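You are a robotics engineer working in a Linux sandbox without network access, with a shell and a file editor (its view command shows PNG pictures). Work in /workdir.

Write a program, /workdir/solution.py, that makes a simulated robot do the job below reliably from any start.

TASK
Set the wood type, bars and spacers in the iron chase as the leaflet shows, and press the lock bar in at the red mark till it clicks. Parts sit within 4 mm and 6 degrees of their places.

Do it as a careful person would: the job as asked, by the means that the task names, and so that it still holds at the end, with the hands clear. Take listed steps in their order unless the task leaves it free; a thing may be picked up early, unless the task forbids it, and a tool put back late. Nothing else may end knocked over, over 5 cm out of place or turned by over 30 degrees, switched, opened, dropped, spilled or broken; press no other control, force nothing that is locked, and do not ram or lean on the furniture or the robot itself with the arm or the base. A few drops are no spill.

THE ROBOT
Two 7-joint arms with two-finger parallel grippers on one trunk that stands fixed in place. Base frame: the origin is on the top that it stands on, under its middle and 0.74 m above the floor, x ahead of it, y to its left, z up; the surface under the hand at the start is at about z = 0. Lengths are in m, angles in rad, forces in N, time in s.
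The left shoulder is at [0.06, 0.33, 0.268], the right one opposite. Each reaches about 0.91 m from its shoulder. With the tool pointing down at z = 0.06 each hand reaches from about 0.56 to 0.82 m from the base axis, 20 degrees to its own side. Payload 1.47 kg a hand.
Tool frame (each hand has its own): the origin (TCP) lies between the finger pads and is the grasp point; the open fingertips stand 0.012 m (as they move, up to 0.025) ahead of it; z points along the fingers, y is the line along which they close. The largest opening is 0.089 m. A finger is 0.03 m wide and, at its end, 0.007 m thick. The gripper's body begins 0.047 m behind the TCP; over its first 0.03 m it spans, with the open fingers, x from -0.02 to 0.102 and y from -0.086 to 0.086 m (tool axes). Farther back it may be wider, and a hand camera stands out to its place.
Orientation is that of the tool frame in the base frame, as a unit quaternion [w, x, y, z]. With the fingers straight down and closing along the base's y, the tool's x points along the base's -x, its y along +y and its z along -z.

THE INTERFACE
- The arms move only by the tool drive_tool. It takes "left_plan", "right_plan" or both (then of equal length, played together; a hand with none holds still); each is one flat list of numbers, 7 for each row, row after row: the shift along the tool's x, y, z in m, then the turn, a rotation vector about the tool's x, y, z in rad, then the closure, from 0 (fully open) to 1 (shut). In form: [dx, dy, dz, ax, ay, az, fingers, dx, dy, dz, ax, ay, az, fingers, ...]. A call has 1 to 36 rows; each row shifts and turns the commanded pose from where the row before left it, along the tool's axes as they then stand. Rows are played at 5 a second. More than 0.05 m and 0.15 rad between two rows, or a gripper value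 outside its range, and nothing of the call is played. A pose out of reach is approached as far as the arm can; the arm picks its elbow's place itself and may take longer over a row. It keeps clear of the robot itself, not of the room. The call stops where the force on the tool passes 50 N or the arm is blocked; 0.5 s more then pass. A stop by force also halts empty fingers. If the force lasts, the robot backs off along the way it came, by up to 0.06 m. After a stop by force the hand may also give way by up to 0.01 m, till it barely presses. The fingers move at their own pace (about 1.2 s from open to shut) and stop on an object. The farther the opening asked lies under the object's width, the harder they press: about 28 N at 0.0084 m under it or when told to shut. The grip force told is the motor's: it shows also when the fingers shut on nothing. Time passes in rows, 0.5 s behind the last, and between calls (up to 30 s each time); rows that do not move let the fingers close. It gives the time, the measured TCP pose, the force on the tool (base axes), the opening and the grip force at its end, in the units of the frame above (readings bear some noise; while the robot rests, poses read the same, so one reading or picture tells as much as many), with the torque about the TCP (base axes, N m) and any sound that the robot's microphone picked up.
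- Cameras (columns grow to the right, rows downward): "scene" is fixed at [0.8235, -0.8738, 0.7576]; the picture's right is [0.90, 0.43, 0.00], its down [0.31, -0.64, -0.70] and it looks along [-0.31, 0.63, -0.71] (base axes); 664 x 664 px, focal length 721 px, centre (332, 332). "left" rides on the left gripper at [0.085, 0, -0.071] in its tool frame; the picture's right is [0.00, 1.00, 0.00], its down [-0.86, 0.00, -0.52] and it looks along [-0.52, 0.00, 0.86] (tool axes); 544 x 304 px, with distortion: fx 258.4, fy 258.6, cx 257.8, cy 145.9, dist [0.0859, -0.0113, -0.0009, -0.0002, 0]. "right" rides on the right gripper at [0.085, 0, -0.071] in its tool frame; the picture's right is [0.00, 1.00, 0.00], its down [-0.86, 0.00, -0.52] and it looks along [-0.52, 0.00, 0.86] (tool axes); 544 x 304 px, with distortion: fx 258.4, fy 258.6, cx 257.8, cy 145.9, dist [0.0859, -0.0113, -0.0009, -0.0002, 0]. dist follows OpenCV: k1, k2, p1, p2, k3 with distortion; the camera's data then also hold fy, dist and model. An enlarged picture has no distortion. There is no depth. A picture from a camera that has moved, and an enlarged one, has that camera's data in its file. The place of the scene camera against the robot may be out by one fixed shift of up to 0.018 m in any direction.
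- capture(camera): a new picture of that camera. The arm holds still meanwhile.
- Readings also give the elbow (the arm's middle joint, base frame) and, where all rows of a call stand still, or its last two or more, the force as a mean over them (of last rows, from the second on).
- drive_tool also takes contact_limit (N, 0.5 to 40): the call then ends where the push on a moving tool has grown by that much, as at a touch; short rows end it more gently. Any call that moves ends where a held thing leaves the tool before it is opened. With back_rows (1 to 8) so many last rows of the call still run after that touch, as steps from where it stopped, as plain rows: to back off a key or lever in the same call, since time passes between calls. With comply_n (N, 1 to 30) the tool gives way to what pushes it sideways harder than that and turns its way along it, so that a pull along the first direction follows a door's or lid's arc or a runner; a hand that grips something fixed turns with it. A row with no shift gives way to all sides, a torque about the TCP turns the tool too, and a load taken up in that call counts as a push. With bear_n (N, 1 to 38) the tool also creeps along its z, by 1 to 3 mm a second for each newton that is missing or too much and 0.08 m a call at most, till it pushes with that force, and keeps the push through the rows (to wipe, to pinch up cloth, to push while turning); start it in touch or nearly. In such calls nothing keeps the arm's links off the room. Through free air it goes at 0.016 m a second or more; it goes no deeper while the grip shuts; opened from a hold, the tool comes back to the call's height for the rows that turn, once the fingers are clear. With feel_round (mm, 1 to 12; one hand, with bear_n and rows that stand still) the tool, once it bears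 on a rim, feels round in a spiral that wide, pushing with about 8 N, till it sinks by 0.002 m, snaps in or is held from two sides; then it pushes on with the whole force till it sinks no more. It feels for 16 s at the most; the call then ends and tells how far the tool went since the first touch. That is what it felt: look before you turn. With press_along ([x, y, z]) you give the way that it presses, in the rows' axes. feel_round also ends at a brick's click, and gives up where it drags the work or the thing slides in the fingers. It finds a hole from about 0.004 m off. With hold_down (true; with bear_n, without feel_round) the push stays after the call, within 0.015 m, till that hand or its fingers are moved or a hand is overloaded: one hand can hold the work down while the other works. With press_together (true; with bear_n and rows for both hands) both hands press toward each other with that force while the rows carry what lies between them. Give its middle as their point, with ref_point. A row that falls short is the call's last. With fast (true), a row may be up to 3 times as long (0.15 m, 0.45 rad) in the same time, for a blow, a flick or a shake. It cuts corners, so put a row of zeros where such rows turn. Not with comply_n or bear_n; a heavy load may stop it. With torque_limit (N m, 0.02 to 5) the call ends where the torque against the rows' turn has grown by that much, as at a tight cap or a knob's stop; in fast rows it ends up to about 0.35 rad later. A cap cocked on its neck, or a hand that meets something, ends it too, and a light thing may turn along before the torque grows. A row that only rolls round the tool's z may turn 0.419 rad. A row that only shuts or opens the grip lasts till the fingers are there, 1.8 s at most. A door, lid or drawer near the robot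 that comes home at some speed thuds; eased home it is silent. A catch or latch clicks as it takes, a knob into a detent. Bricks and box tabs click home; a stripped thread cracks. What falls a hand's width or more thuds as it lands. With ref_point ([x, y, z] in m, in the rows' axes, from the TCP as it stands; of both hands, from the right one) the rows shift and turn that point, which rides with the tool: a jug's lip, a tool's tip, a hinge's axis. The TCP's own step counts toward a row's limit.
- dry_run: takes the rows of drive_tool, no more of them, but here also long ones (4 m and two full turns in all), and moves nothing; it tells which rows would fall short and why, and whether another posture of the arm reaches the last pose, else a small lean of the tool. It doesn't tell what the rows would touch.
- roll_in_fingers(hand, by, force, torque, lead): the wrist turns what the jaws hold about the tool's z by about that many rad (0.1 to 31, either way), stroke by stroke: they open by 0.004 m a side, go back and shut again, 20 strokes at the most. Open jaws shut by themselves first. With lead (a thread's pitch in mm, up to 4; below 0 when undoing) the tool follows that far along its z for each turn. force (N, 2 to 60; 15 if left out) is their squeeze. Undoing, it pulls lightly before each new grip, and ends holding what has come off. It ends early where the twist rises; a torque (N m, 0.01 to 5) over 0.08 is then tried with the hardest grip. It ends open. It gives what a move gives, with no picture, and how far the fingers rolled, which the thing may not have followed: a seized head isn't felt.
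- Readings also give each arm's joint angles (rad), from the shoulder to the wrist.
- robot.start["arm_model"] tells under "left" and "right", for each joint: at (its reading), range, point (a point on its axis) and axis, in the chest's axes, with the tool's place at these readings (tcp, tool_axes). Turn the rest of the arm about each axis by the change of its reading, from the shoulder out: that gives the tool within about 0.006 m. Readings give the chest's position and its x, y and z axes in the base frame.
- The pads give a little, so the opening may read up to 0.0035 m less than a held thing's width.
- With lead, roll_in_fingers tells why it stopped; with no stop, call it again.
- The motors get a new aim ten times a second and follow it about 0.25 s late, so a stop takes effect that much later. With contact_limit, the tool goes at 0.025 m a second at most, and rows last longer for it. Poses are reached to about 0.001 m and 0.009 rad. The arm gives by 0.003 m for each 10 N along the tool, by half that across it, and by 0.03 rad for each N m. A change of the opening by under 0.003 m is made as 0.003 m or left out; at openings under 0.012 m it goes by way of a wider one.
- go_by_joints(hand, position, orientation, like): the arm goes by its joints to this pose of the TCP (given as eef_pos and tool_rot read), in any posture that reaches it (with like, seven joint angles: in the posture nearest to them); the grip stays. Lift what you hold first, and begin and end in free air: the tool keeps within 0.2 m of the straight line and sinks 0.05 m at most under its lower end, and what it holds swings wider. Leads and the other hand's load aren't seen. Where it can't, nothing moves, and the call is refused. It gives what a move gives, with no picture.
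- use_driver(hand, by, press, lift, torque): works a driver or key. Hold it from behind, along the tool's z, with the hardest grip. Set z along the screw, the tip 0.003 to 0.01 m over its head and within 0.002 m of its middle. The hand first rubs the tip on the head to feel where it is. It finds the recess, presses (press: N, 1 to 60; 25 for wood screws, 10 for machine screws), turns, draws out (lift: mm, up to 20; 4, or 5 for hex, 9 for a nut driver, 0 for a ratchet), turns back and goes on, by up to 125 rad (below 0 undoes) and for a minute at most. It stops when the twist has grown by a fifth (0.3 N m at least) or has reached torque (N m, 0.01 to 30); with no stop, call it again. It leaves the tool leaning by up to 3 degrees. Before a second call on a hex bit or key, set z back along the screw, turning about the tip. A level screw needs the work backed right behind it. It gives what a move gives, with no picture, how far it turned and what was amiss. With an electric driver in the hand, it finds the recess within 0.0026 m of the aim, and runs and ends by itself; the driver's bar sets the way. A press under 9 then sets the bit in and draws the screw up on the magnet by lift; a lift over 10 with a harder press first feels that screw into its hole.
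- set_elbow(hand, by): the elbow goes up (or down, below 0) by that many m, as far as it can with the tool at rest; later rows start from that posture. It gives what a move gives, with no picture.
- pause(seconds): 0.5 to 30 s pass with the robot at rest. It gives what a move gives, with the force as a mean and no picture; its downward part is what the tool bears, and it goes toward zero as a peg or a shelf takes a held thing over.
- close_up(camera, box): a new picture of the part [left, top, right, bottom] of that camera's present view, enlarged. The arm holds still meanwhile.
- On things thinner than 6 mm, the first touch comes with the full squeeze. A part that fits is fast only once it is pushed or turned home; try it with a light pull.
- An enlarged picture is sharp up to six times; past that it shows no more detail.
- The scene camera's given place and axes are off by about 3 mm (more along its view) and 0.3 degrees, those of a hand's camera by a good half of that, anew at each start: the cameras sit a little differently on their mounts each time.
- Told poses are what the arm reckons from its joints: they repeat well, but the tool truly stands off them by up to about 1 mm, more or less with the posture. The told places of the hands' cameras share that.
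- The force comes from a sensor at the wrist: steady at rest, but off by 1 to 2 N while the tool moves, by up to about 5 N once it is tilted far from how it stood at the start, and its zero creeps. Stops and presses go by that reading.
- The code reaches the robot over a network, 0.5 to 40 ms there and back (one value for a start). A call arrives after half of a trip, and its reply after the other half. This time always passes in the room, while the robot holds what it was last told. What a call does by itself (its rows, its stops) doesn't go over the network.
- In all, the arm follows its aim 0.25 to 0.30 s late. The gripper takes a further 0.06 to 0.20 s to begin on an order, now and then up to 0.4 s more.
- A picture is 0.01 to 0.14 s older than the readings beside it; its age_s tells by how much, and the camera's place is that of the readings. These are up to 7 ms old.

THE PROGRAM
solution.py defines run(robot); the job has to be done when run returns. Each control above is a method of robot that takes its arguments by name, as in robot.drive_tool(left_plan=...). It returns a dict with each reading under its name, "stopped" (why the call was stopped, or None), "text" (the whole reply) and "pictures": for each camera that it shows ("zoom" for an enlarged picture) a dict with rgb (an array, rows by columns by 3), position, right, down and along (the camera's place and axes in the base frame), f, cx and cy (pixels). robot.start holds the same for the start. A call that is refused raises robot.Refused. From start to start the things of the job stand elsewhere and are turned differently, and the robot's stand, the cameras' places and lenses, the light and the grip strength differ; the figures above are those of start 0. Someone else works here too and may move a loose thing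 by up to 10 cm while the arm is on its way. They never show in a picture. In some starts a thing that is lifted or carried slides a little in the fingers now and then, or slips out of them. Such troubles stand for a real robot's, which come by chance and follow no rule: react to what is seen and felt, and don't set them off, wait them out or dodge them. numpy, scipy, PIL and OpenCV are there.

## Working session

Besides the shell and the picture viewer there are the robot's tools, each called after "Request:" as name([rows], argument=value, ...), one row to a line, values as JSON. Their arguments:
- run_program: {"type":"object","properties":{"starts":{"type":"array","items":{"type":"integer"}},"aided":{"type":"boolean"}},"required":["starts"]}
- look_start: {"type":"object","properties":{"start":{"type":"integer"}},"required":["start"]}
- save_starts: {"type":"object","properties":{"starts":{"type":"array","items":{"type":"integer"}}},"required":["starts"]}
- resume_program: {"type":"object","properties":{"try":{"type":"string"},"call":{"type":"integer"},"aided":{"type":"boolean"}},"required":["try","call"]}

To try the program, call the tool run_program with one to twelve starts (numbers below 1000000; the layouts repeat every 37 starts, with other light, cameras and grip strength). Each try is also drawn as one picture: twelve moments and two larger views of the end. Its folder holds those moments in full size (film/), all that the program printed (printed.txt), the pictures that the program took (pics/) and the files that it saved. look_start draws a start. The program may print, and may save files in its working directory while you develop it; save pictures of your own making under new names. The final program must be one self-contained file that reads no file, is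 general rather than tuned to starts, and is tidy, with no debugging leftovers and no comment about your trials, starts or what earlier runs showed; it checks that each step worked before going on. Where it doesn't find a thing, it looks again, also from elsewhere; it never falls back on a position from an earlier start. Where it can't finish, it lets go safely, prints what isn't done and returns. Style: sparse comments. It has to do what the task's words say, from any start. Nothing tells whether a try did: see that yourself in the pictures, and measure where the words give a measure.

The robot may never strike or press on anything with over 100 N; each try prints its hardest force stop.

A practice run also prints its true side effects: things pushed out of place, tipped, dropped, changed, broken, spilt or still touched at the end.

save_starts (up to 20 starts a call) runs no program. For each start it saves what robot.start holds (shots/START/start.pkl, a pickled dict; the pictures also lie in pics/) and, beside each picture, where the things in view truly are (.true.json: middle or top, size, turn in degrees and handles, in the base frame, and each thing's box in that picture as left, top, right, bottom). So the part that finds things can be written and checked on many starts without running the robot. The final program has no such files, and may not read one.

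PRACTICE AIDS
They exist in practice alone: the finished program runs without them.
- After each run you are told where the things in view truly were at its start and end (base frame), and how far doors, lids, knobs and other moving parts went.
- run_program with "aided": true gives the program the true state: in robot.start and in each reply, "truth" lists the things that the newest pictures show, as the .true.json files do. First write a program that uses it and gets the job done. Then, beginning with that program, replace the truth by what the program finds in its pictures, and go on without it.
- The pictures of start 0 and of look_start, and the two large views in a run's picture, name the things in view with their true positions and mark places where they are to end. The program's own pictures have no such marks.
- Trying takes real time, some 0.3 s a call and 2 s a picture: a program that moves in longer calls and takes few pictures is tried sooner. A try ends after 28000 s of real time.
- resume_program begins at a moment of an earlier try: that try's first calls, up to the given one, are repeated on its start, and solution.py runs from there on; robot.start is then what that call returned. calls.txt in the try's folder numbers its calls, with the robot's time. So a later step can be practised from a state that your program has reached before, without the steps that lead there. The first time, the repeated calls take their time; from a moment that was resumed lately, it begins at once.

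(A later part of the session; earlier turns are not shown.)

View /workdir/dev/o.png

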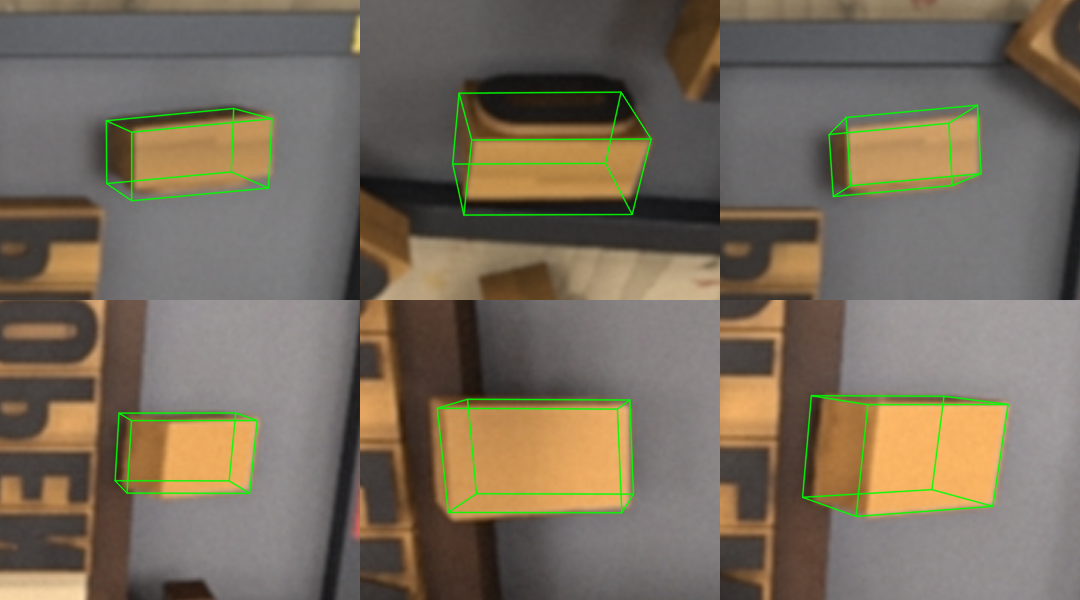

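```bash
cd /workdir; wc -l src/*.py; cat src/10_geometry.py src/20_arm.py src/30_picture.py
```

```text
  135 src/10_geometry.py
  177 src/20_arm.py
   88 src/30_picture.py
  128 src/40_fit.py
   91 src/45_things.py
  239 src/50_find.py
  122 src/55_hunt.py
  221 src/60_bench.py
   71 src/70_grips.py
  592 src/80_job.py
 1864 total
"""Sets the OPEN STUDIO forme in the chase and presses the lock bar in."""
import re
from collections import Counter
from contextlib import suppress
from functools import cached_property, lru_cache
from itertools import product

import cv2
import numpy as np
from scipy import ndimage
from scipy.spatial.transform import Rotation

MM = 0.001
DEG = np.pi / 180
X_AXIS, Y_AXIS, UP = np.eye(3)
CORNERS = np.array(list(product((-1, 1), repeat=3)))


class Trouble(Exception):
    """A step did not work."""


class Hopeless(Exception):
    """The job cannot be finished."""


# ---------------------------------------------------------------- geometry

def turn(vector):
    return cv2.Rodrigues(np.asarray(vector, float))[0]


def turn_of(matrix):
    return Rotation.from_matrix(matrix[:3, :3]).as_rotvec()


def pose(position=(0, 0, 0), rotation=(0, 0, 0)):
    T = np.eye(4)
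    T[:3, :3] = rotation if np.ndim(rotation) == 2 else turn(rotation)
    T[:3, 3] = position
    return T


def inverse(T):
    return pose(-T[:3, :3].T @ T[:3, 3], T[:3, :3].T)


def apply(T, points):
    return np.asarray(points, float) @ T[:3, :3].T + T[:3, 3]


def shifted(T, by):
    return pose(T[:3, 3] + by, T[:3, :3])


def unit(v):
    return v / np.maximum(np.linalg.norm(v, axis=-1, keepdims=True), 1e-12)


def wrap(angle):
    return (angle + np.pi) % (2 * np.pi) - np.pi


def heading_of(T):
    return np.arctan2(T[1, 0], T[0, 0])


def tilt_of(T):
    return np.arccos(np.clip(T[2, 2], -1, 1))


def apart(A, B):
    return np.linalg.norm(A[:3, 3] - B[:3, 3]), np.linalg.norm(turn_of(inverse(A) @ B))


def pointing_down(heading, lean=0.0):
    """Tool axes with x along the heading and the fingers leaning that way."""
    return turn([0, 0, heading]) @ np.diag([1.0, -1.0, -1.0]) @ turn([0, lean, 0])


def box(low, high):
    """A box is (pose of its middle, half sizes); the corners are given in mm."""
    low, high = np.array(low) * MM, np.array(high) * MM
    return pose((low + high) / 2), np.abs(high - low) / 2


def moved(T, boxes):
    return [(T @ B, half) for B, half in boxes]


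def clearance(first, second):
    """Least gap between two sets of boxes along their separating axes; below 0 they overlap."""
    if not first or not second:
        return np.inf
    B, b = np.array([T for T, _ in second]), np.array([h for _, h in second])
    theirs = B[:, :3, :3].transpose(0, 2, 1)
    least = np.inf
    for A, a in first:
        ours = np.broadcast_to(A[:3, :3].T, theirs.shape)
        mixed = np.cross(ours[:, :, None], theirs[:, None]).reshape(-1, 9, 3)
        mixed = np.where(np.linalg.norm(mixed, axis=2, keepdims=True) > 0.05, unit(mixed), ours[:, :1])
        axes = np.concatenate([ours, theirs, mixed], 1)
        gap = (np.abs(np.einsum("nij,nj->ni", axes, B[:, :3, 3] - A[:3, 3])) - np.abs(axes @ A[:3, :3]) @ a
               - np.einsum("nij,nj->ni", np.abs(axes @ B[:, :3, :3]), b))
        least = min(least, gap.max(1).min())
    return least


def near(point, boxes, distance):
    return [(T, half) for T, half in boxes
            if np.linalg.norm(np.maximum(np.abs((point - T[:3, 3]) @ T[:3, :3]) - half, 0)) < distance]


def ground_under(point, boxes):
    """The highest top of the level boxes over or under a point."""
    return max(T[2, 3] + half[2] for T, half in boxes
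               if T[2, 2] > 0.99 and np.all((np.abs((point - T[:3, 3]) @ T[:3, :3]) < half)[:2]))


def entry(start, way, solid, grow=0.0):
    """After how many times their way the rays enter the box; infinite if they miss it."""
    T, half = solid
    start, way = (start - T[:3, 3]) @ T[:3, :3], way @ T[:3, :3] + 1e-12
    a, b = (-half - grow - start) / way, (half + grow - start) / way
    enter, leave = np.minimum(a, b).max(-1), np.maximum(a, b).min(-1)
    return np.where((enter < leave) & (leave > 0), enter, np.inf)


def hidden(points, eye, boxes):
    """Which of the points the boxes hide from the eye."""
    result = np.zeros(len(points), bool)
    for solid in boxes:
        result |= entry(points, eye - points, solid, -0.2 * MM) < 1
    return result


# ---------------------------------------------------------------- the arm

OPEN = 0.089
FINGER_HALF_WIDTH = 15.5 * MM
FINGER_THIN, FINGER_THICK, FINGER_STEP = 7 * MM, 14 * MM, 8.4 * MM
CAMERA_MOUNT = pose([0.085, 0, -0.071], turn([0, -0.5432, 0]) @ turn(np.pi / 2 * UP))


def tip_ahead(opening):
    """How far the fingertips stand ahead of the TCP; they swing on 55 mm links."""
    return np.sqrt(0.055 ** 2 - (opening / 2 - 0.0089) ** 2) - 0.03


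def finger_boxes(opening):
    y, z, x = opening / 2 / MM, tip_ahead(opening) / MM, FINGER_HALF_WIDTH / MM
    steps = ((FINGER_THIN / MM, 0, 10), (FINGER_THICK / MM, FINGER_STEP / MM, 50), (24, 42, 62), (42, 58, 100))
    return [box([-x, side * y, z - back], [x, side * (y + thick), z - front])
            for side in (-1, 1) for thick, front, back in steps]


def hand_boxes(opening):
    return finger_boxes(opening) + [box([-40, -60, -260], [45, 60, -55]), box([0, -20, -110], [104, 20, -47])]


class Arm:
    """Moves one hand and keeps track of the pose that it was last told."""

    def __init__(self, robot, side):
        self.robot, self.side, self.reply = robot, side, robot.start
        model = robot.start["arm_model"][side]
        chest = pose(robot.start["chest position"], np.array(robot.start["chest axes"]).T)
        self.zero, self.limits = np.array(model["at"]), np.array(model["range"])
        self.points, self.axes = apply(chest, model["point"]), np.array(model["axis"]) @ chest[:3, :3].T
        self.tool = chest @ pose(model["tcp"], np.array(model["tool_axes"]).T)
        self.shoulder = self.points[0]
        self.aim, self.asked, self.clicks = self.measured, self.opening, 0

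    def read(self, name):
        return np.array(self.reply[f"{self.side}_{name}"], float)

    @property
    def measured(self):
        return pose(self.read("eef_pos"), Rotation.from_quat(np.roll(self.read("tool_rot"), -1)).as_matrix())

    @property
    def opening(self):
        return float(self.read("grip_width"))

    def azimuth(self, point):
        return np.arctan2(point[1] - self.shoulder[1], point[0] - self.shoulder[0])

    def forward(self, q):
        T, points, axes = np.eye(4), [], []
        for point, axis, angle in zip(self.points, self.axes, q - self.zero):
            points.append(apply(T, point))
            axes.append(T[:3, :3] @ axis)
            R = turn(axis * angle)
            T = T @ pose(point - R @ point, R)
        return T @ self.tool, np.array(points), np.array(axes)

    def posture(self, T):
        """Joint angles for a tool pose with the elbow up, or None if they are not comfortable."""
        back = T[:3, 3] - 0.247 * T[:3, 2] - self.shoulder
        wrist = back - 0.076 * unit(back - (back @ T[:3, 2]) * T[:3, 2])
        cramped = np.linalg.norm((T[:3, 3] - self.shoulder)[:2]) < 0.175 or min(T[0, 3], back[0] + self.shoulder[0]) < 0.15
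        if cramped or not 0.12 < np.linalg.norm(wrist) < 0.655:
            return None
        azimuth = np.arctan2(back[1], back[0])
        q = np.array([azimuth, 0.4, 0, 1.7, 0, 1.0, wrap(azimuth - self.twist_and_lean(T)[0])])
        free = [0, 1, 3, 4, 5, 6]
        for _ in range(30):
            now, points, axes = self.forward(q)
            error = np.r_[T[:3, 3] - now[:3, 3], 0.3 * cv2.Rodrigues(T[:3, :3] @ now[:3, :3].T)[0].ravel()]
            if np.linalg.norm(error) < 0.0005:
                margin = np.array([0.2, 0.2, 0.2, 0.06, 0.2, 0.2, 0.2])
                inside = np.all((q > self.limits[:, 0] + margin) & (q < self.limits[:, 1] - margin))
                return q if inside and q[3] > 0.5 and abs(q[4]) < 1.7 else None
            J = np.hstack([np.cross(axes, now[:3, 3] - points), 0.3 * axes])[free].T
            step = J.T @ np.linalg.solve(J @ J.T + 1e-5 * np.eye(6), error)
            q[free] += step * min(1, 0.5 / np.abs(step).max())
        return None

    @staticmethod
    def twist_and_lean(T):
        """Splits an orientation into a heading and the lean (a rotation vector) that follows it."""
        axis = np.cross(-UP, T[:3, 2])
        lean = unit(axis) * np.arccos(np.clip(-T[2, 2], -1, 1))
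        return heading_of(turn(-lean) @ T[:3, :3]), lean

    def winding(self, T, q):
        """How far the wrist is wound at a pose, given joint angles near it."""
        near = 0.0 if q is None else q[6]
        return near + wrap(self.azimuth(T[:3, 3]) - self.twist_and_lean(T)[0] - near)

    def way(self, start, goal, step, wind=False):
        """Poses along a straight line; with wind the wrist turns the way that its range allows."""
        (h0, lean0), (h1, lean1) = self.twist_and_lean(start), self.twist_and_lean(goal)
        spin = wrap(h1 - h0)
        if wind:
            swing = self.azimuth(goal[:3, 3]) - self.azimuth(start[:3, 3])
            spin = swing - self.winding(goal, self.posture(goal)) + self.winding(start, self.read("joint angles"))
        way = goal[:3, 3] - start[:3, 3]
        count = int(np.ceil(max(np.linalg.norm(way) / step, (abs(spin) + np.linalg.norm(lean1 - lean0)) / 0.13, 1)))
        return [pose(start[:3, 3] + t * way, turn(lean0 + t * (lean1 - lean0)) @ pointing_down(h0 + t * spin))
                for t in np.arange(1, count + 1) / count]

    def play(self, poses, **options):
        """Drives through the poses; tells whether a call was stopped."""
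        closure = float(np.clip(1 - self.asked / OPEN, 0, 1))
        while poses:
            poses = self.way(self.aim, poses[0], 0.045) + poses[1:]
            chunk, poses, plan = poses[:36], poses[36:], []
            for before, after in zip([self.aim] + chunk, chunk):
                row = inverse(before) @ after
                plan += [*row[:3, 3], *turn_of(row), closure]
            self.reply = self.robot.drive_tool(**{f"{self.side}_plan": [float(x) for x in plan]}, **options)
            stopped = bool(self.reply["stopped"])
            self.clicks += bool(re.search(r"heard:.*(snap|click)", self.reply["text"]))
            self.settle(chunk[-1], stopped)
            if stopped:
                return True
        return False

    def settle(self, told, stopped):
        # The arm scatters round its aim, so single readings correct the aim only in part.
        now = self.measured
        distance, angle = apart(told, now)
        shift = 1.0 if stopped or distance > 1.5 * MM else 0.3
        twist = 1.0 if angle > 0.011 else 0.3
        self.aim = pose(told[:3, 3] + shift * (now[:3, 3] - told[:3, 3]),
                        told[:3, :3] @ turn(twist * turn_of(inverse(told) @ now)))

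    def line(self, *goals, step=0.04, **options):
        poses = [self.aim]
        for goal in goals:
            poses += self.way(poses[-1], goal, step)
        return self.play(poses[1:], **options)

    def rise(self, height):
        self.line(shifted(self.aim, height * UP), step=0.01)

    def creep(self, goal, step=3 * MM, limit=4.0):
        """A straight move that ends at a touch; tells whether there was one."""
        start = self.aim[:3, 3]
        way = unit(goal[:3, 3] - start)
        touched = self.line(goal, step=step, contact_limit=limit)
        # A touch bends the arm aside, but its aim stays on the line.
        self.aim = pose(start + way * (way @ (self.measured[:3, 3] - start)), self.aim[:3, :3]) if touched else goal
        return touched

    def arrive(self, goal):
        """Makes up for what a move in free air fell short."""
        for _ in range(3):
            distance, angle = apart(self.measured, goal)
            if distance < 1.5 * MM and angle < 0.7 * DEG:
                return
            self.line(goal, goal, step=0.01)
        if distance > 4 * MM or angle > 2 * DEG:
            raise Trouble("the arm does not reach its aim")

    def fingers(self, opening):
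        self.asked = float(np.clip(opening, 0, OPEN))
        self.play([self.aim])

    def straighten(self):
        """Brings the elbow back up when it has drifted; the hand must be well clear of everything."""
        goal, q = self.aim, self.posture(self.aim)
        if q is None or np.abs(q - self.read("joint angles")).max() < 0.8:
            return
        try:
            self.reply = self.robot.go_by_joints(
                hand=self.side, position=goal[:3, 3].tolist(), like=q.tolist(),
                orientation=np.roll(Rotation.from_matrix(goal[:3, :3]).as_quat(), 1).tolist())
        except self.robot.Refused:
            return
        self.settle(goal, bool(self.reply["stopped"]))

# ---------------------------------------------------------------- pictures

class Eye:
    """What is learnt about the hand camera: how it sits on its mount, and how it shows the bare table."""

    def __init__(self):
        self.offset, self.white = np.eye(4), np.zeros(3, np.float32)

    def balance(self, picture):
        logs = np.log(cv2.GaussianBlur(picture.values, (0, 0), 1.5))[picture.free > 0]
        bright = logs[logs.mean(1) >= np.median(logs.mean(1))]
        warmth = bright[:, 0] - bright[:, 2]
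        self.white = np.median(bright[warmth <= np.median(warmth)], 0)


def ramp(x, none, full):
    return np.clip((x - none) / (full - none), 0, 1)


def sample(layer, pixels):
    if pixels.ndim == 2:
        return sample(layer, pixels[None])[0]
    return cv2.remap(layer, pixels.astype(np.float32), None, cv2.INTER_LINEAR, borderMode=cv2.BORDER_REPLICATE)


class Picture:
    def __init__(self, shot, eye, tcp, opening, masked=True):
        axes = Rotation.from_matrix(np.column_stack([shot["right"], shot["down"], shot["along"]])).as_matrix()
        self.tool = pose(tcp, axes @ CAMERA_MOUNT[:3, :3].T)
        self.f, self.middle = shot["f"], np.array([shot["cx"], shot["cy"]]) - 0.5
        self.rgb, self.eye, self.opening = np.asarray(shot["rgb"], np.uint8), eye, opening
        self.fingers = moved(self.tool, finger_boxes(opening)) if masked else []

    @property
    def camera(self):
        return self.tool @ CAMERA_MOUNT @ self.eye.offset

    @property
    def origin(self):
        return self.camera[:3, 3]

    def pixels(self, points):
        seen = apply(inverse(self.camera), points)
        return self.middle + self.f * seen[..., :2] / np.maximum(seen[..., 2:], 0.01)

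    @cached_property
    def rays(self):
        pixels = np.dstack(np.meshgrid(*map(np.arange, self.rgb.shape[1::-1])))
        return unit(np.dstack([(pixels - self.middle) / self.f, np.ones(self.rgb.shape[:2])])) @ self.camera[:3, :3].T

    def shows(self, points):
        pixels = self.pixels(points)
        inside = np.all((pixels > 1) & (pixels < np.array(self.rgb.shape[1::-1]) - 2), -1)
        return inside & (self.read(self.free, points) > 0.99)

    def read(self, layer, points):
        return sample(layer, self.pixels(points))

    @cached_property
    def free(self):
        """1 where the fingers do not cover the picture."""
        free = np.ones(self.rgb.shape[:2], np.float32)
        for T, half in self.fingers:
            corners = self.pixels(apply(T, CORNERS * (half + 1.5 * MM)))
            cv2.fillConvexPoly(free, cv2.convexHull(np.clip(corners, -20000, 20000).astype(np.int32)), 0)
        return free

    @cached_property
    def values(self):
        return self.rgb.astype(np.float32) + 6

    @cached_property
    def layers(self):
        """How much each pixel looks like each material."""
        logs = np.log(cv2.GaussianBlur(self.values, (0, 0), 0.6)) - self.eye.white
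        light, red, yellow = logs.mean(2), logs[..., 0] - logs[..., 1], logs[..., 1] - logs[..., 2]
        grey = ramp(red, 0.21, 0.13) * ramp(yellow, 0.24, 0.13)
        pale = ramp(yellow, 0.08, 0.16) * ramp(red, 0.28, 0.2) * ramp(yellow - red, 0, 0.05) * ramp(light, -1.35, -1.1)
        return {
            "ink": grey * ramp(light, -0.65, -1.0),
            "iron": grey * ramp(light, -0.5, -0.8),
            "amber": ramp(red, 0.16, 0.23) * ramp(yellow, 0.28, 0.4) * ramp(yellow - red, -0.02, 0.08),
            "brown": (ramp(light, -0.55, -0.8) * ramp(red, 0.11, 0.17) * ramp(yellow - red, 0.16, 0.07)
                      * ramp(red - yellow, 0.35, 0.25)),
            "red": ramp(red - yellow, 0.22, 0.4),
            "pale": pale,
            "sheen": light + 0.4 * ramp(yellow, 0.05, 0.18)}
```

```bash
cd /workdir; cat src/40_fit.py src/45_things.py
```

```text
# ---------------------------------------------------------------- fitting shapes to pictures

class Shape:
    """Edges of a thing, each with the change of colour that is met on crossing it inward."""

    def __init__(self, solids, *edges):
        self.solids = solids
        rows = [row for group in edges for row in group]
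        self.points, self.along, self.inward, self.normals, self.change = (np.array(x, float) for x in zip(*rows))


def edge(a, b, inward, normals, change, spacing):
    length = np.linalg.norm(b - a)
    count = max(1, int(length / (spacing * MM)))
    return [(a + (b - a) * (i + 0.5) / count, (b - a) / length, inward, normals, change) for i in range(count)]


def silhouette(solid, change, spacing=3):
    (T, half), axes, rows = solid, np.eye(3), []
    for i, a, b in product(range(3), (-1, 1), (-1, 1)):
        first, second = a * axes[i - 1], b * axes[i - 2]
        middle, reach = T[:3, 3] + (first + second) * half, axes[i] * (half - MM)
        rows += edge(middle - reach, middle + reach, -first - second, (first, second), change, spacing)
    return rows


def outline(corners, height, change, spacing=3, rim=False):
    """A level polygon (mm) with its inside on the left; a rim counts only where it hides its wall."""
    corners, rows = np.c_[corners, np.full(len(corners), height)] * MM, []
    for a, b in zip(corners, np.roll(corners, -1, 0)):
        inward = np.cross(UP, unit(b - a))
        rows += edge(a, b, inward, (UP, inward if rim else -UP), change, spacing)
    return rows


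def rectangle(left, front, right, back):
    return [(left, front), (right, front), (right, back), (left, back)]


def edges_seen(picture, shape, T, reach, others=()):
    """For each edge point in view: its place, the way across it, how far off it is seen, and how clearly."""
    R, origin = T[:3, :3], picture.origin
    points = apply(T, shape.points)
    facing = np.einsum("nkj,nj->nk", shape.normals, (points - origin) @ R) < 0
    keep = (facing[:, 0] != facing[:, 1]) & picture.shows(points)
    keep[keep] = ~hidden(points[keep], origin, moved(T, shape.solids) + list(others))
    points, along, change = points[keep], shape.along[keep] @ R.T, shape.change[keep]
    if not len(points):
        return points, points, np.zeros(0), np.zeros(0)
    across = unit(np.cross(points - origin, along))
    across *= np.sign(np.sum(across * (shape.inward[keep] @ R.T), 1) + 1e-12)[:, None]
    pixel = np.linalg.norm(points - origin, axis=1).mean() / picture.f
    reach = max(reach, 1.5 * pixel)
    steps, step = np.linspace(-2 * reach, 2 * reach, 41, retstep=True)
    middle = picture.pixels(points)
    aside, ahead = (picture.pixels(points + MM * way) - middle for way in (across, along))
    lines = middle[:, None] + steps[:, None] / MM * aside[:, None]
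    profile = sum(sample(picture.values, lines + k * ahead[:, None]) for k in (-0.7, 0, 0.7))
    blur = max(0.7 * pixel / step, 1.0)
    smooth, level = (cv2.GaussianBlur(profile, (0, 1), width, borderType=cv2.BORDER_REPLICATE) for width in (blur, 5 * blur))
    slope = np.gradient(smooth, axis=1) * 2.5 * blur / level
    strength = np.where(change.any(1)[:, None], np.einsum("nsc,nc->ns", slope, change), np.linalg.norm(slope, axis=2))
    before, here, after = strength[:, :-2], strength[:, 1:-1], strength[:, 2:]
    merit = np.where((here > before) & (here >= after), here, 0) * np.exp(-0.5 * (steps[1:-1] / reach) ** 2)
    best = np.arange(len(points)), merit.argmax(1)
    a, b, c = before[best], here[best], after[best]
    offset = steps[1:-1][best[1]] + step * np.clip(0.5 * (a - c) / np.minimum(a - 2 * b + c, -1e-9), -1, 1)
    return points, across, offset, np.clip(merit[best] / 0.12, 0, 1)


def trust(offset, clearness, reach):
    return np.sqrt(clearness / (1 + (offset / (0.5 * reach)) ** 2))


def fingertips(opening):
    y, z, x, rows = opening / 2, tip_ahead(opening) - 2 * MM, FINGER_HALF_WIDTH + 0.2 * MM, []
    for side in (-1, 1):
        rows += edge(np.array([-11 * MM, side * y, z]), np.array([11 * MM, side * y, z]), (0, side, 0), (UP, -UP), DARKER, 0.7)
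        rows += edge(np.array([x, side * (y + 3 * MM), z]), np.array([x, side * (y + 6 * MM), z]), (-1, 0, 0), (UP, -UP), DARKER, 0.15)
    return Shape([], rows)


def calibrate(eye, T, of_chase, of_fingers):
    """Fits the camera's seat on the hand together with the place of the chase."""
    def rows_of(picture, shape, at, reach, weight):
        points, across, offset, clearness = edges_seen(picture, shape, at, reach * MM)
        way, ray = across @ picture.camera[:3, :3], apply(inverse(picture.camera), points)
        own = np.c_[across, np.cross(points - T[:3, 3], across)[:, 2]] * (at is T)
        return weight * np.c_[own, -way, np.cross(way, ray), offset] * trust(offset, clearness, reach * MM)[:, None]

    stages = [(CHASE_OUTSIDE, r) for r in (12, 9, 6, 5, 4, 3, 2, 1.5)] + [(CHASE, r) for r in (1.5, 1.5, 1, 0.8, 0.6, 0.6, 0.6)]
    for shape, reach in stages:
        firm = np.r_[0.01, 0.01, 0.01, 0.001, np.repeat([0.1, 0.3], 3) * max(reach, 1) ** 2]
        rows = [np.c_[np.diag(firm), -firm * np.r_[0, 0, 0, 0, eye.offset[:3, 3], turn_of(eye.offset)]]]
        rows += [rows_of(picture, shape, T, reach, 1) for picture in of_chase]
        rows += [rows_of(picture, fingertips(picture.opening), picture.tool, min(reach, 3), 3) for picture in of_fingers]
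        rows = np.vstack(rows)
        x = np.linalg.lstsq(rows[:, :-1], rows[:, -1], rcond=None)[0]
        T = pose(T[:3, 3] + x[:3], turn(x[3] * UP) @ T[:3, :3])
        eye.offset = eye.offset @ pose(x[4:7], x[7:])
    return T


FREE, LEVEL, FLAT = np.zeros((0, 6)), np.eye(6)[3:5], np.eye(6)[2:5]


def fit(shape, T, pictures, reaches, others=(), held=FREE):
    """Moves a pose till the shape's edges lie on those in the pictures, but not along the held twists."""
    firm = np.vstack([np.diag(np.repeat([0.3, 0.01], 3)), 100 * held])
    for reach in reaches:
        rows = [np.c_[firm, np.zeros(len(firm))]]
        for picture in pictures:
            points, across, offset, clearness = edges_seen(picture, shape, T, reach * MM, others)
            rows.append(np.c_[across, np.cross(points - T[:3, 3], across), offset]
                        * trust(offset, clearness, reach * MM)[:, None])
        rows = np.vstack(rows)
        x = np.linalg.lstsq(rows[:, :-1], rows[:, -1], rcond=None)[0]
        T = pose(T[:3, 3] + x[:3], turn(x[3:]) @ T[:3, :3])
    return T


def support(shape, T, pictures, others=(), reach=1.0):
    """The share of the edges in view that the pictures show where they should be, and their number."""
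    found = [edges_seen(picture, shape, T, reach * MM, others)[2:] for picture in pictures] + [([], [])]
    offset, clearness = (np.concatenate(x) for x in zip(*found))
    hits = np.minimum(2 * clearness, 1) * np.exp(-0.5 * (offset / (0.8 * reach * MM)) ** 2)
    return hits.sum() / max(len(hits), 1), len(hits)

# ---------------------------------------------------------------- the things of the job

ANY, LIGHTER, DARKER, IRON = (0, 0, 0), (0.3, 0.6, 0.1), (-0.3, -0.6, -0.1), (-0.3, -1, 0.9)
INKED, AMBER, BROWN, RED = (-0.7, -0.3, 0), (0.7, 0, -0.7), (0.4, -0.4, -0.6), (0.5, -0.9, 0)

# The chase's frame lies on the middle of its floor: x along the rows, y away from the red mark.
RIM, HALF_ROW, HALF_DEPTH = 13 * MM, 75 * MM, 81 * MM
CHASE_BODY = box([-89, -95, -5], [89, 95, 13])
WALLS = [box([-89, -95, -5], [-75, 95, 13]), box([75, -95, -5], [89, 95, 13]),
         box([-89, -95, -5], [89, -81, 13]), box([-89, 81, -5], [89, 95, 13])]
BRASS = [box([side * 76, -80, 0], [side * 88.5, -61, 13.1]) for side in (-1, 1)]
CHASE_OUTSIDE = Shape(WALLS, silhouette(CHASE_BODY, IRON, 4))
CHASE = Shape(WALLS, [row for row in silhouette(CHASE_BODY, DARKER, 4) if row[0][2] > 0],
              outline(rectangle(-75, -81, 75, 81), 0, LIGHTER, 4),
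              outline(rectangle(-75, -81, 75, 81), 13, LIGHTER, 4, rim=True),
              outline(rectangle(-40.3, -92.3, 40.3, -83.7), 13, RED))

# Width of each block and the mirrored face of its letter as seen from above, in mm.
TYPE = {
    "O": (26.8, "0,20.7 -3.9,20.3 -7.7,18.6 -10.3,15.4 -11.5,11 -11.5,-11 -10.3,-15.4 -7.7,-18.6 -3.9,-20.3 0,-20.7 "
                "3.9,-20.3 7.7,-18.6 10.3,-15.4 11.5,-11 11.5,11 10.3,15.4 7.7,18.6 3.9,20.3 | "
                "0,13.4 1.7,12.6 2.3,10.5 2.3,-10.5 1.7,-12.6 0,-13.4 -1.7,-12.6 -2.3,-10.5 -2.3,10.5 -1.7,12.6"),
    "P": (26.8, "-1.7,20.7 -6.1,19.7 -9,17.6 -10.9,13.6 -11.4,10.4 -11.4,5.9 -10.2,0.3 -8.6,-2 -6.1,-3.5 -2,-4.2 "
                "2.2,-4.2 2.2,-20.7 11.4,-20.7 11.4,20.7 | 2.2,13.2 2.2,3.2 -0.8,3.5 -2.1,5.5 -2.1,10.7 -0.8,12.9"),
    "E": (23.2, "9.7,20.7 -9,20.7 -9,12.9 0.2,12.9 0.2,4.5 -8.6,4.5 -8.6,-3.2 0.2,-3.2 0.2,-12.8 -9.7,-12.8 "
                "-9.7,-20.7 9.7,-20.7"),
    "N": (27.0, "-11.5,20.7 -11.5,-20.7 -2.3,-20.7 2.2,-1 2.6,-20.7 11.5,-20.7 11.5,20.7 2.3,20.7 -2.2,1 -2.6,20.7"),
    "S": (26.6, "1.7,20.7 -2.2,20.6 -7,19.1 -9.8,16 -10.9,12.4 -11,8.8 -1.8,8.8 -1.7,12.1 0.3,13.4 2.3,12 2,9.6 "
                "-6.9,1.3 -10.3,-3.2 -11.4,-6.7 -11.3,-11.1 -9.6,-16.6 -7,-19.3 -2.2,-20.7 4.3,-20.2 7.9,-18.6 "
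                "10.4,-15.4 11.3,-11.2 11.3,-5.3 2.4,-5.3 2.3,-11.8 0,-13.5 -2.1,-12 -2.2,-8 1.2,-3.4 7.1,1.6 "
                "10.1,5.2 11.2,8.5 11.1,12.6 9.5,16.9 6.5,19.5"),
    "T": (24.7, "10.3,20.7 -10.3,20.7 -10.3,12.9 -4.7,12.9 -4.7,-20.7 4.7,-20.7 4.7,12.9 10.3,12.9"),
    "U": (26.7, "-11.4,20.7 -11.4,-10.8 -10.5,-14.8 -7.9,-18.5 -4.2,-20.3 0,-20.7 4.2,-20.3 7.9,-18.5 10.5,-14.8 "
                "11.4,-10.8 11.4,20.7 2.4,20.7 2.4,-10.7 1.6,-12.7 0,-13.3 -1.6,-12.7 -2.4,-10.7 -2.4,20.7"),
    "D": (27.1, "11.6,20.7 -2.6,20.7 -6.1,19.9 -9,18.2 -10.8,15.4 -11.6,11.5 -11.6,-11.5 -10.6,-15.4 -8.6,-18.4 "
                "-6.1,-19.9 -2.6,-20.7 11.6,-20.7 | 2.3,13.5 2.3,-13.5 -0.8,-13.3 -2.3,-11.3 -2.3,11.3 -0.8,13.3"),
    "I": (14.0, "-4.5,20.7 -4.5,-20.7 4.5,-20.7 4.5,20.7"),
}


def skin(solid, spacing=4 * MM):
    """Points spread over the faces of a box, with the faces' normals and the area that each stands for."""
    (T, half), rows = solid, []
    counts = np.round(2 * half / spacing)
    for i, side in product(range(3), (-1, 1)):
        ticks = [h * (2 * np.arange(n) + 1 - n) / n for h, n in zip(half, counts)]
        ticks[i] = [side * half[i]]
        area = np.delete(2 * half / counts, i).prod()
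        rows += [(apply(T, point), side * np.eye(3)[i], area) for point in product(*ticks)]
    return [np.array(x) for x in zip(*rows)]


class Kind:
    """A sort of part, in a frame at its middle whose axes are those of the chase once it is set."""

    def __init__(self, name, size):
        self.name, self.size, self.half = name, np.array(size) * MM, np.array(size) * MM / 2
        self.letter, self.long, self.two_way = name in TYPE, size[0] > 100, name not in tuple("PESTUD")
        self.material = {"spacer": "pale", "bar": "brown", "lock": "red"}.get(name, "amber")
        x, y, z = np.array(size) / 2
        self.solids = [box([-x, -y, -z], [x, y, z])]
        body = box([-x, -y, -z], [x, y, z - 3 * self.letter])
        if self.letter:
            self.face = [np.array([xy.split(",") for xy in loop.split()], float) for loop in TYPE[name][1].split("|")]
            relief = box([*self.face[0].min(0), z - 3], [*self.face[0].max(0), z])
            edges = [outline(loop, z, INKED, 2.5) for loop in self.face]
            self.shape, self.top = Shape([body, relief], silhouette(body, AMBER), *edges), Shape([body, relief], *edges)
            self.grid = np.array(list(product(np.arange(-x + 0.3, x, 0.8), np.arange(-y + 0.3, y, 0.8), [z]))) * MM
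            self.inked = self.inks(self.grid[:, 0], self.grid[:, 1])
            self.margins = np.array(list(product(np.linspace(-0.6 * x, 0.6 * x, 7), (0.7 - y, y - 0.7), [z - 3]))) * MM, UP
        elif name == "lock":
            self.solids = [box([-x, -y, -z], [x, y, 13 - z]), box([-40, -6, 13 - z], [40, 6, z])]
            body = self.solids[1]
            self.shape = self.top = Shape(self.solids, silhouette(body, RED, 2),
                                          outline(rectangle(-x, -y, x, y), 13 - z, ANY, 4))
        else:
            self.shape = self.top = Shape(self.solids, silhouette(body, BROWN if self.long else ANY),
                                          outline(rectangle(-x, -y, x, y), z, ANY, 6 if self.long else 3))
        self.skin = skin(body)

    def inks(self, x, y, blur=MM):
        """How much ink the letter's face has at these places."""
        sheet = np.zeros((400, 400), np.float32)
        cv2.fillPoly(sheet, [np.round(loop * 5 + 200).astype(np.int32) for loop in self.face], 1)
        sheet = cv2.blur(sheet, (round(blur / MM * 5),) * 2)
        return ndimage.map_coordinates(sheet, [y / MM * 5 + 200, x / MM * 5 + 200], order=1)


KINDS = {name: Kind(name, (width, 45, 23)) for name, (width, _) in TYPE.items()}
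KINDS.update(spacer=Kind("spacer", (21, 45, 17)), bar=Kind("bar", (148, 16, 17)), lock=Kind("lock", (148, 20, 22)))
```

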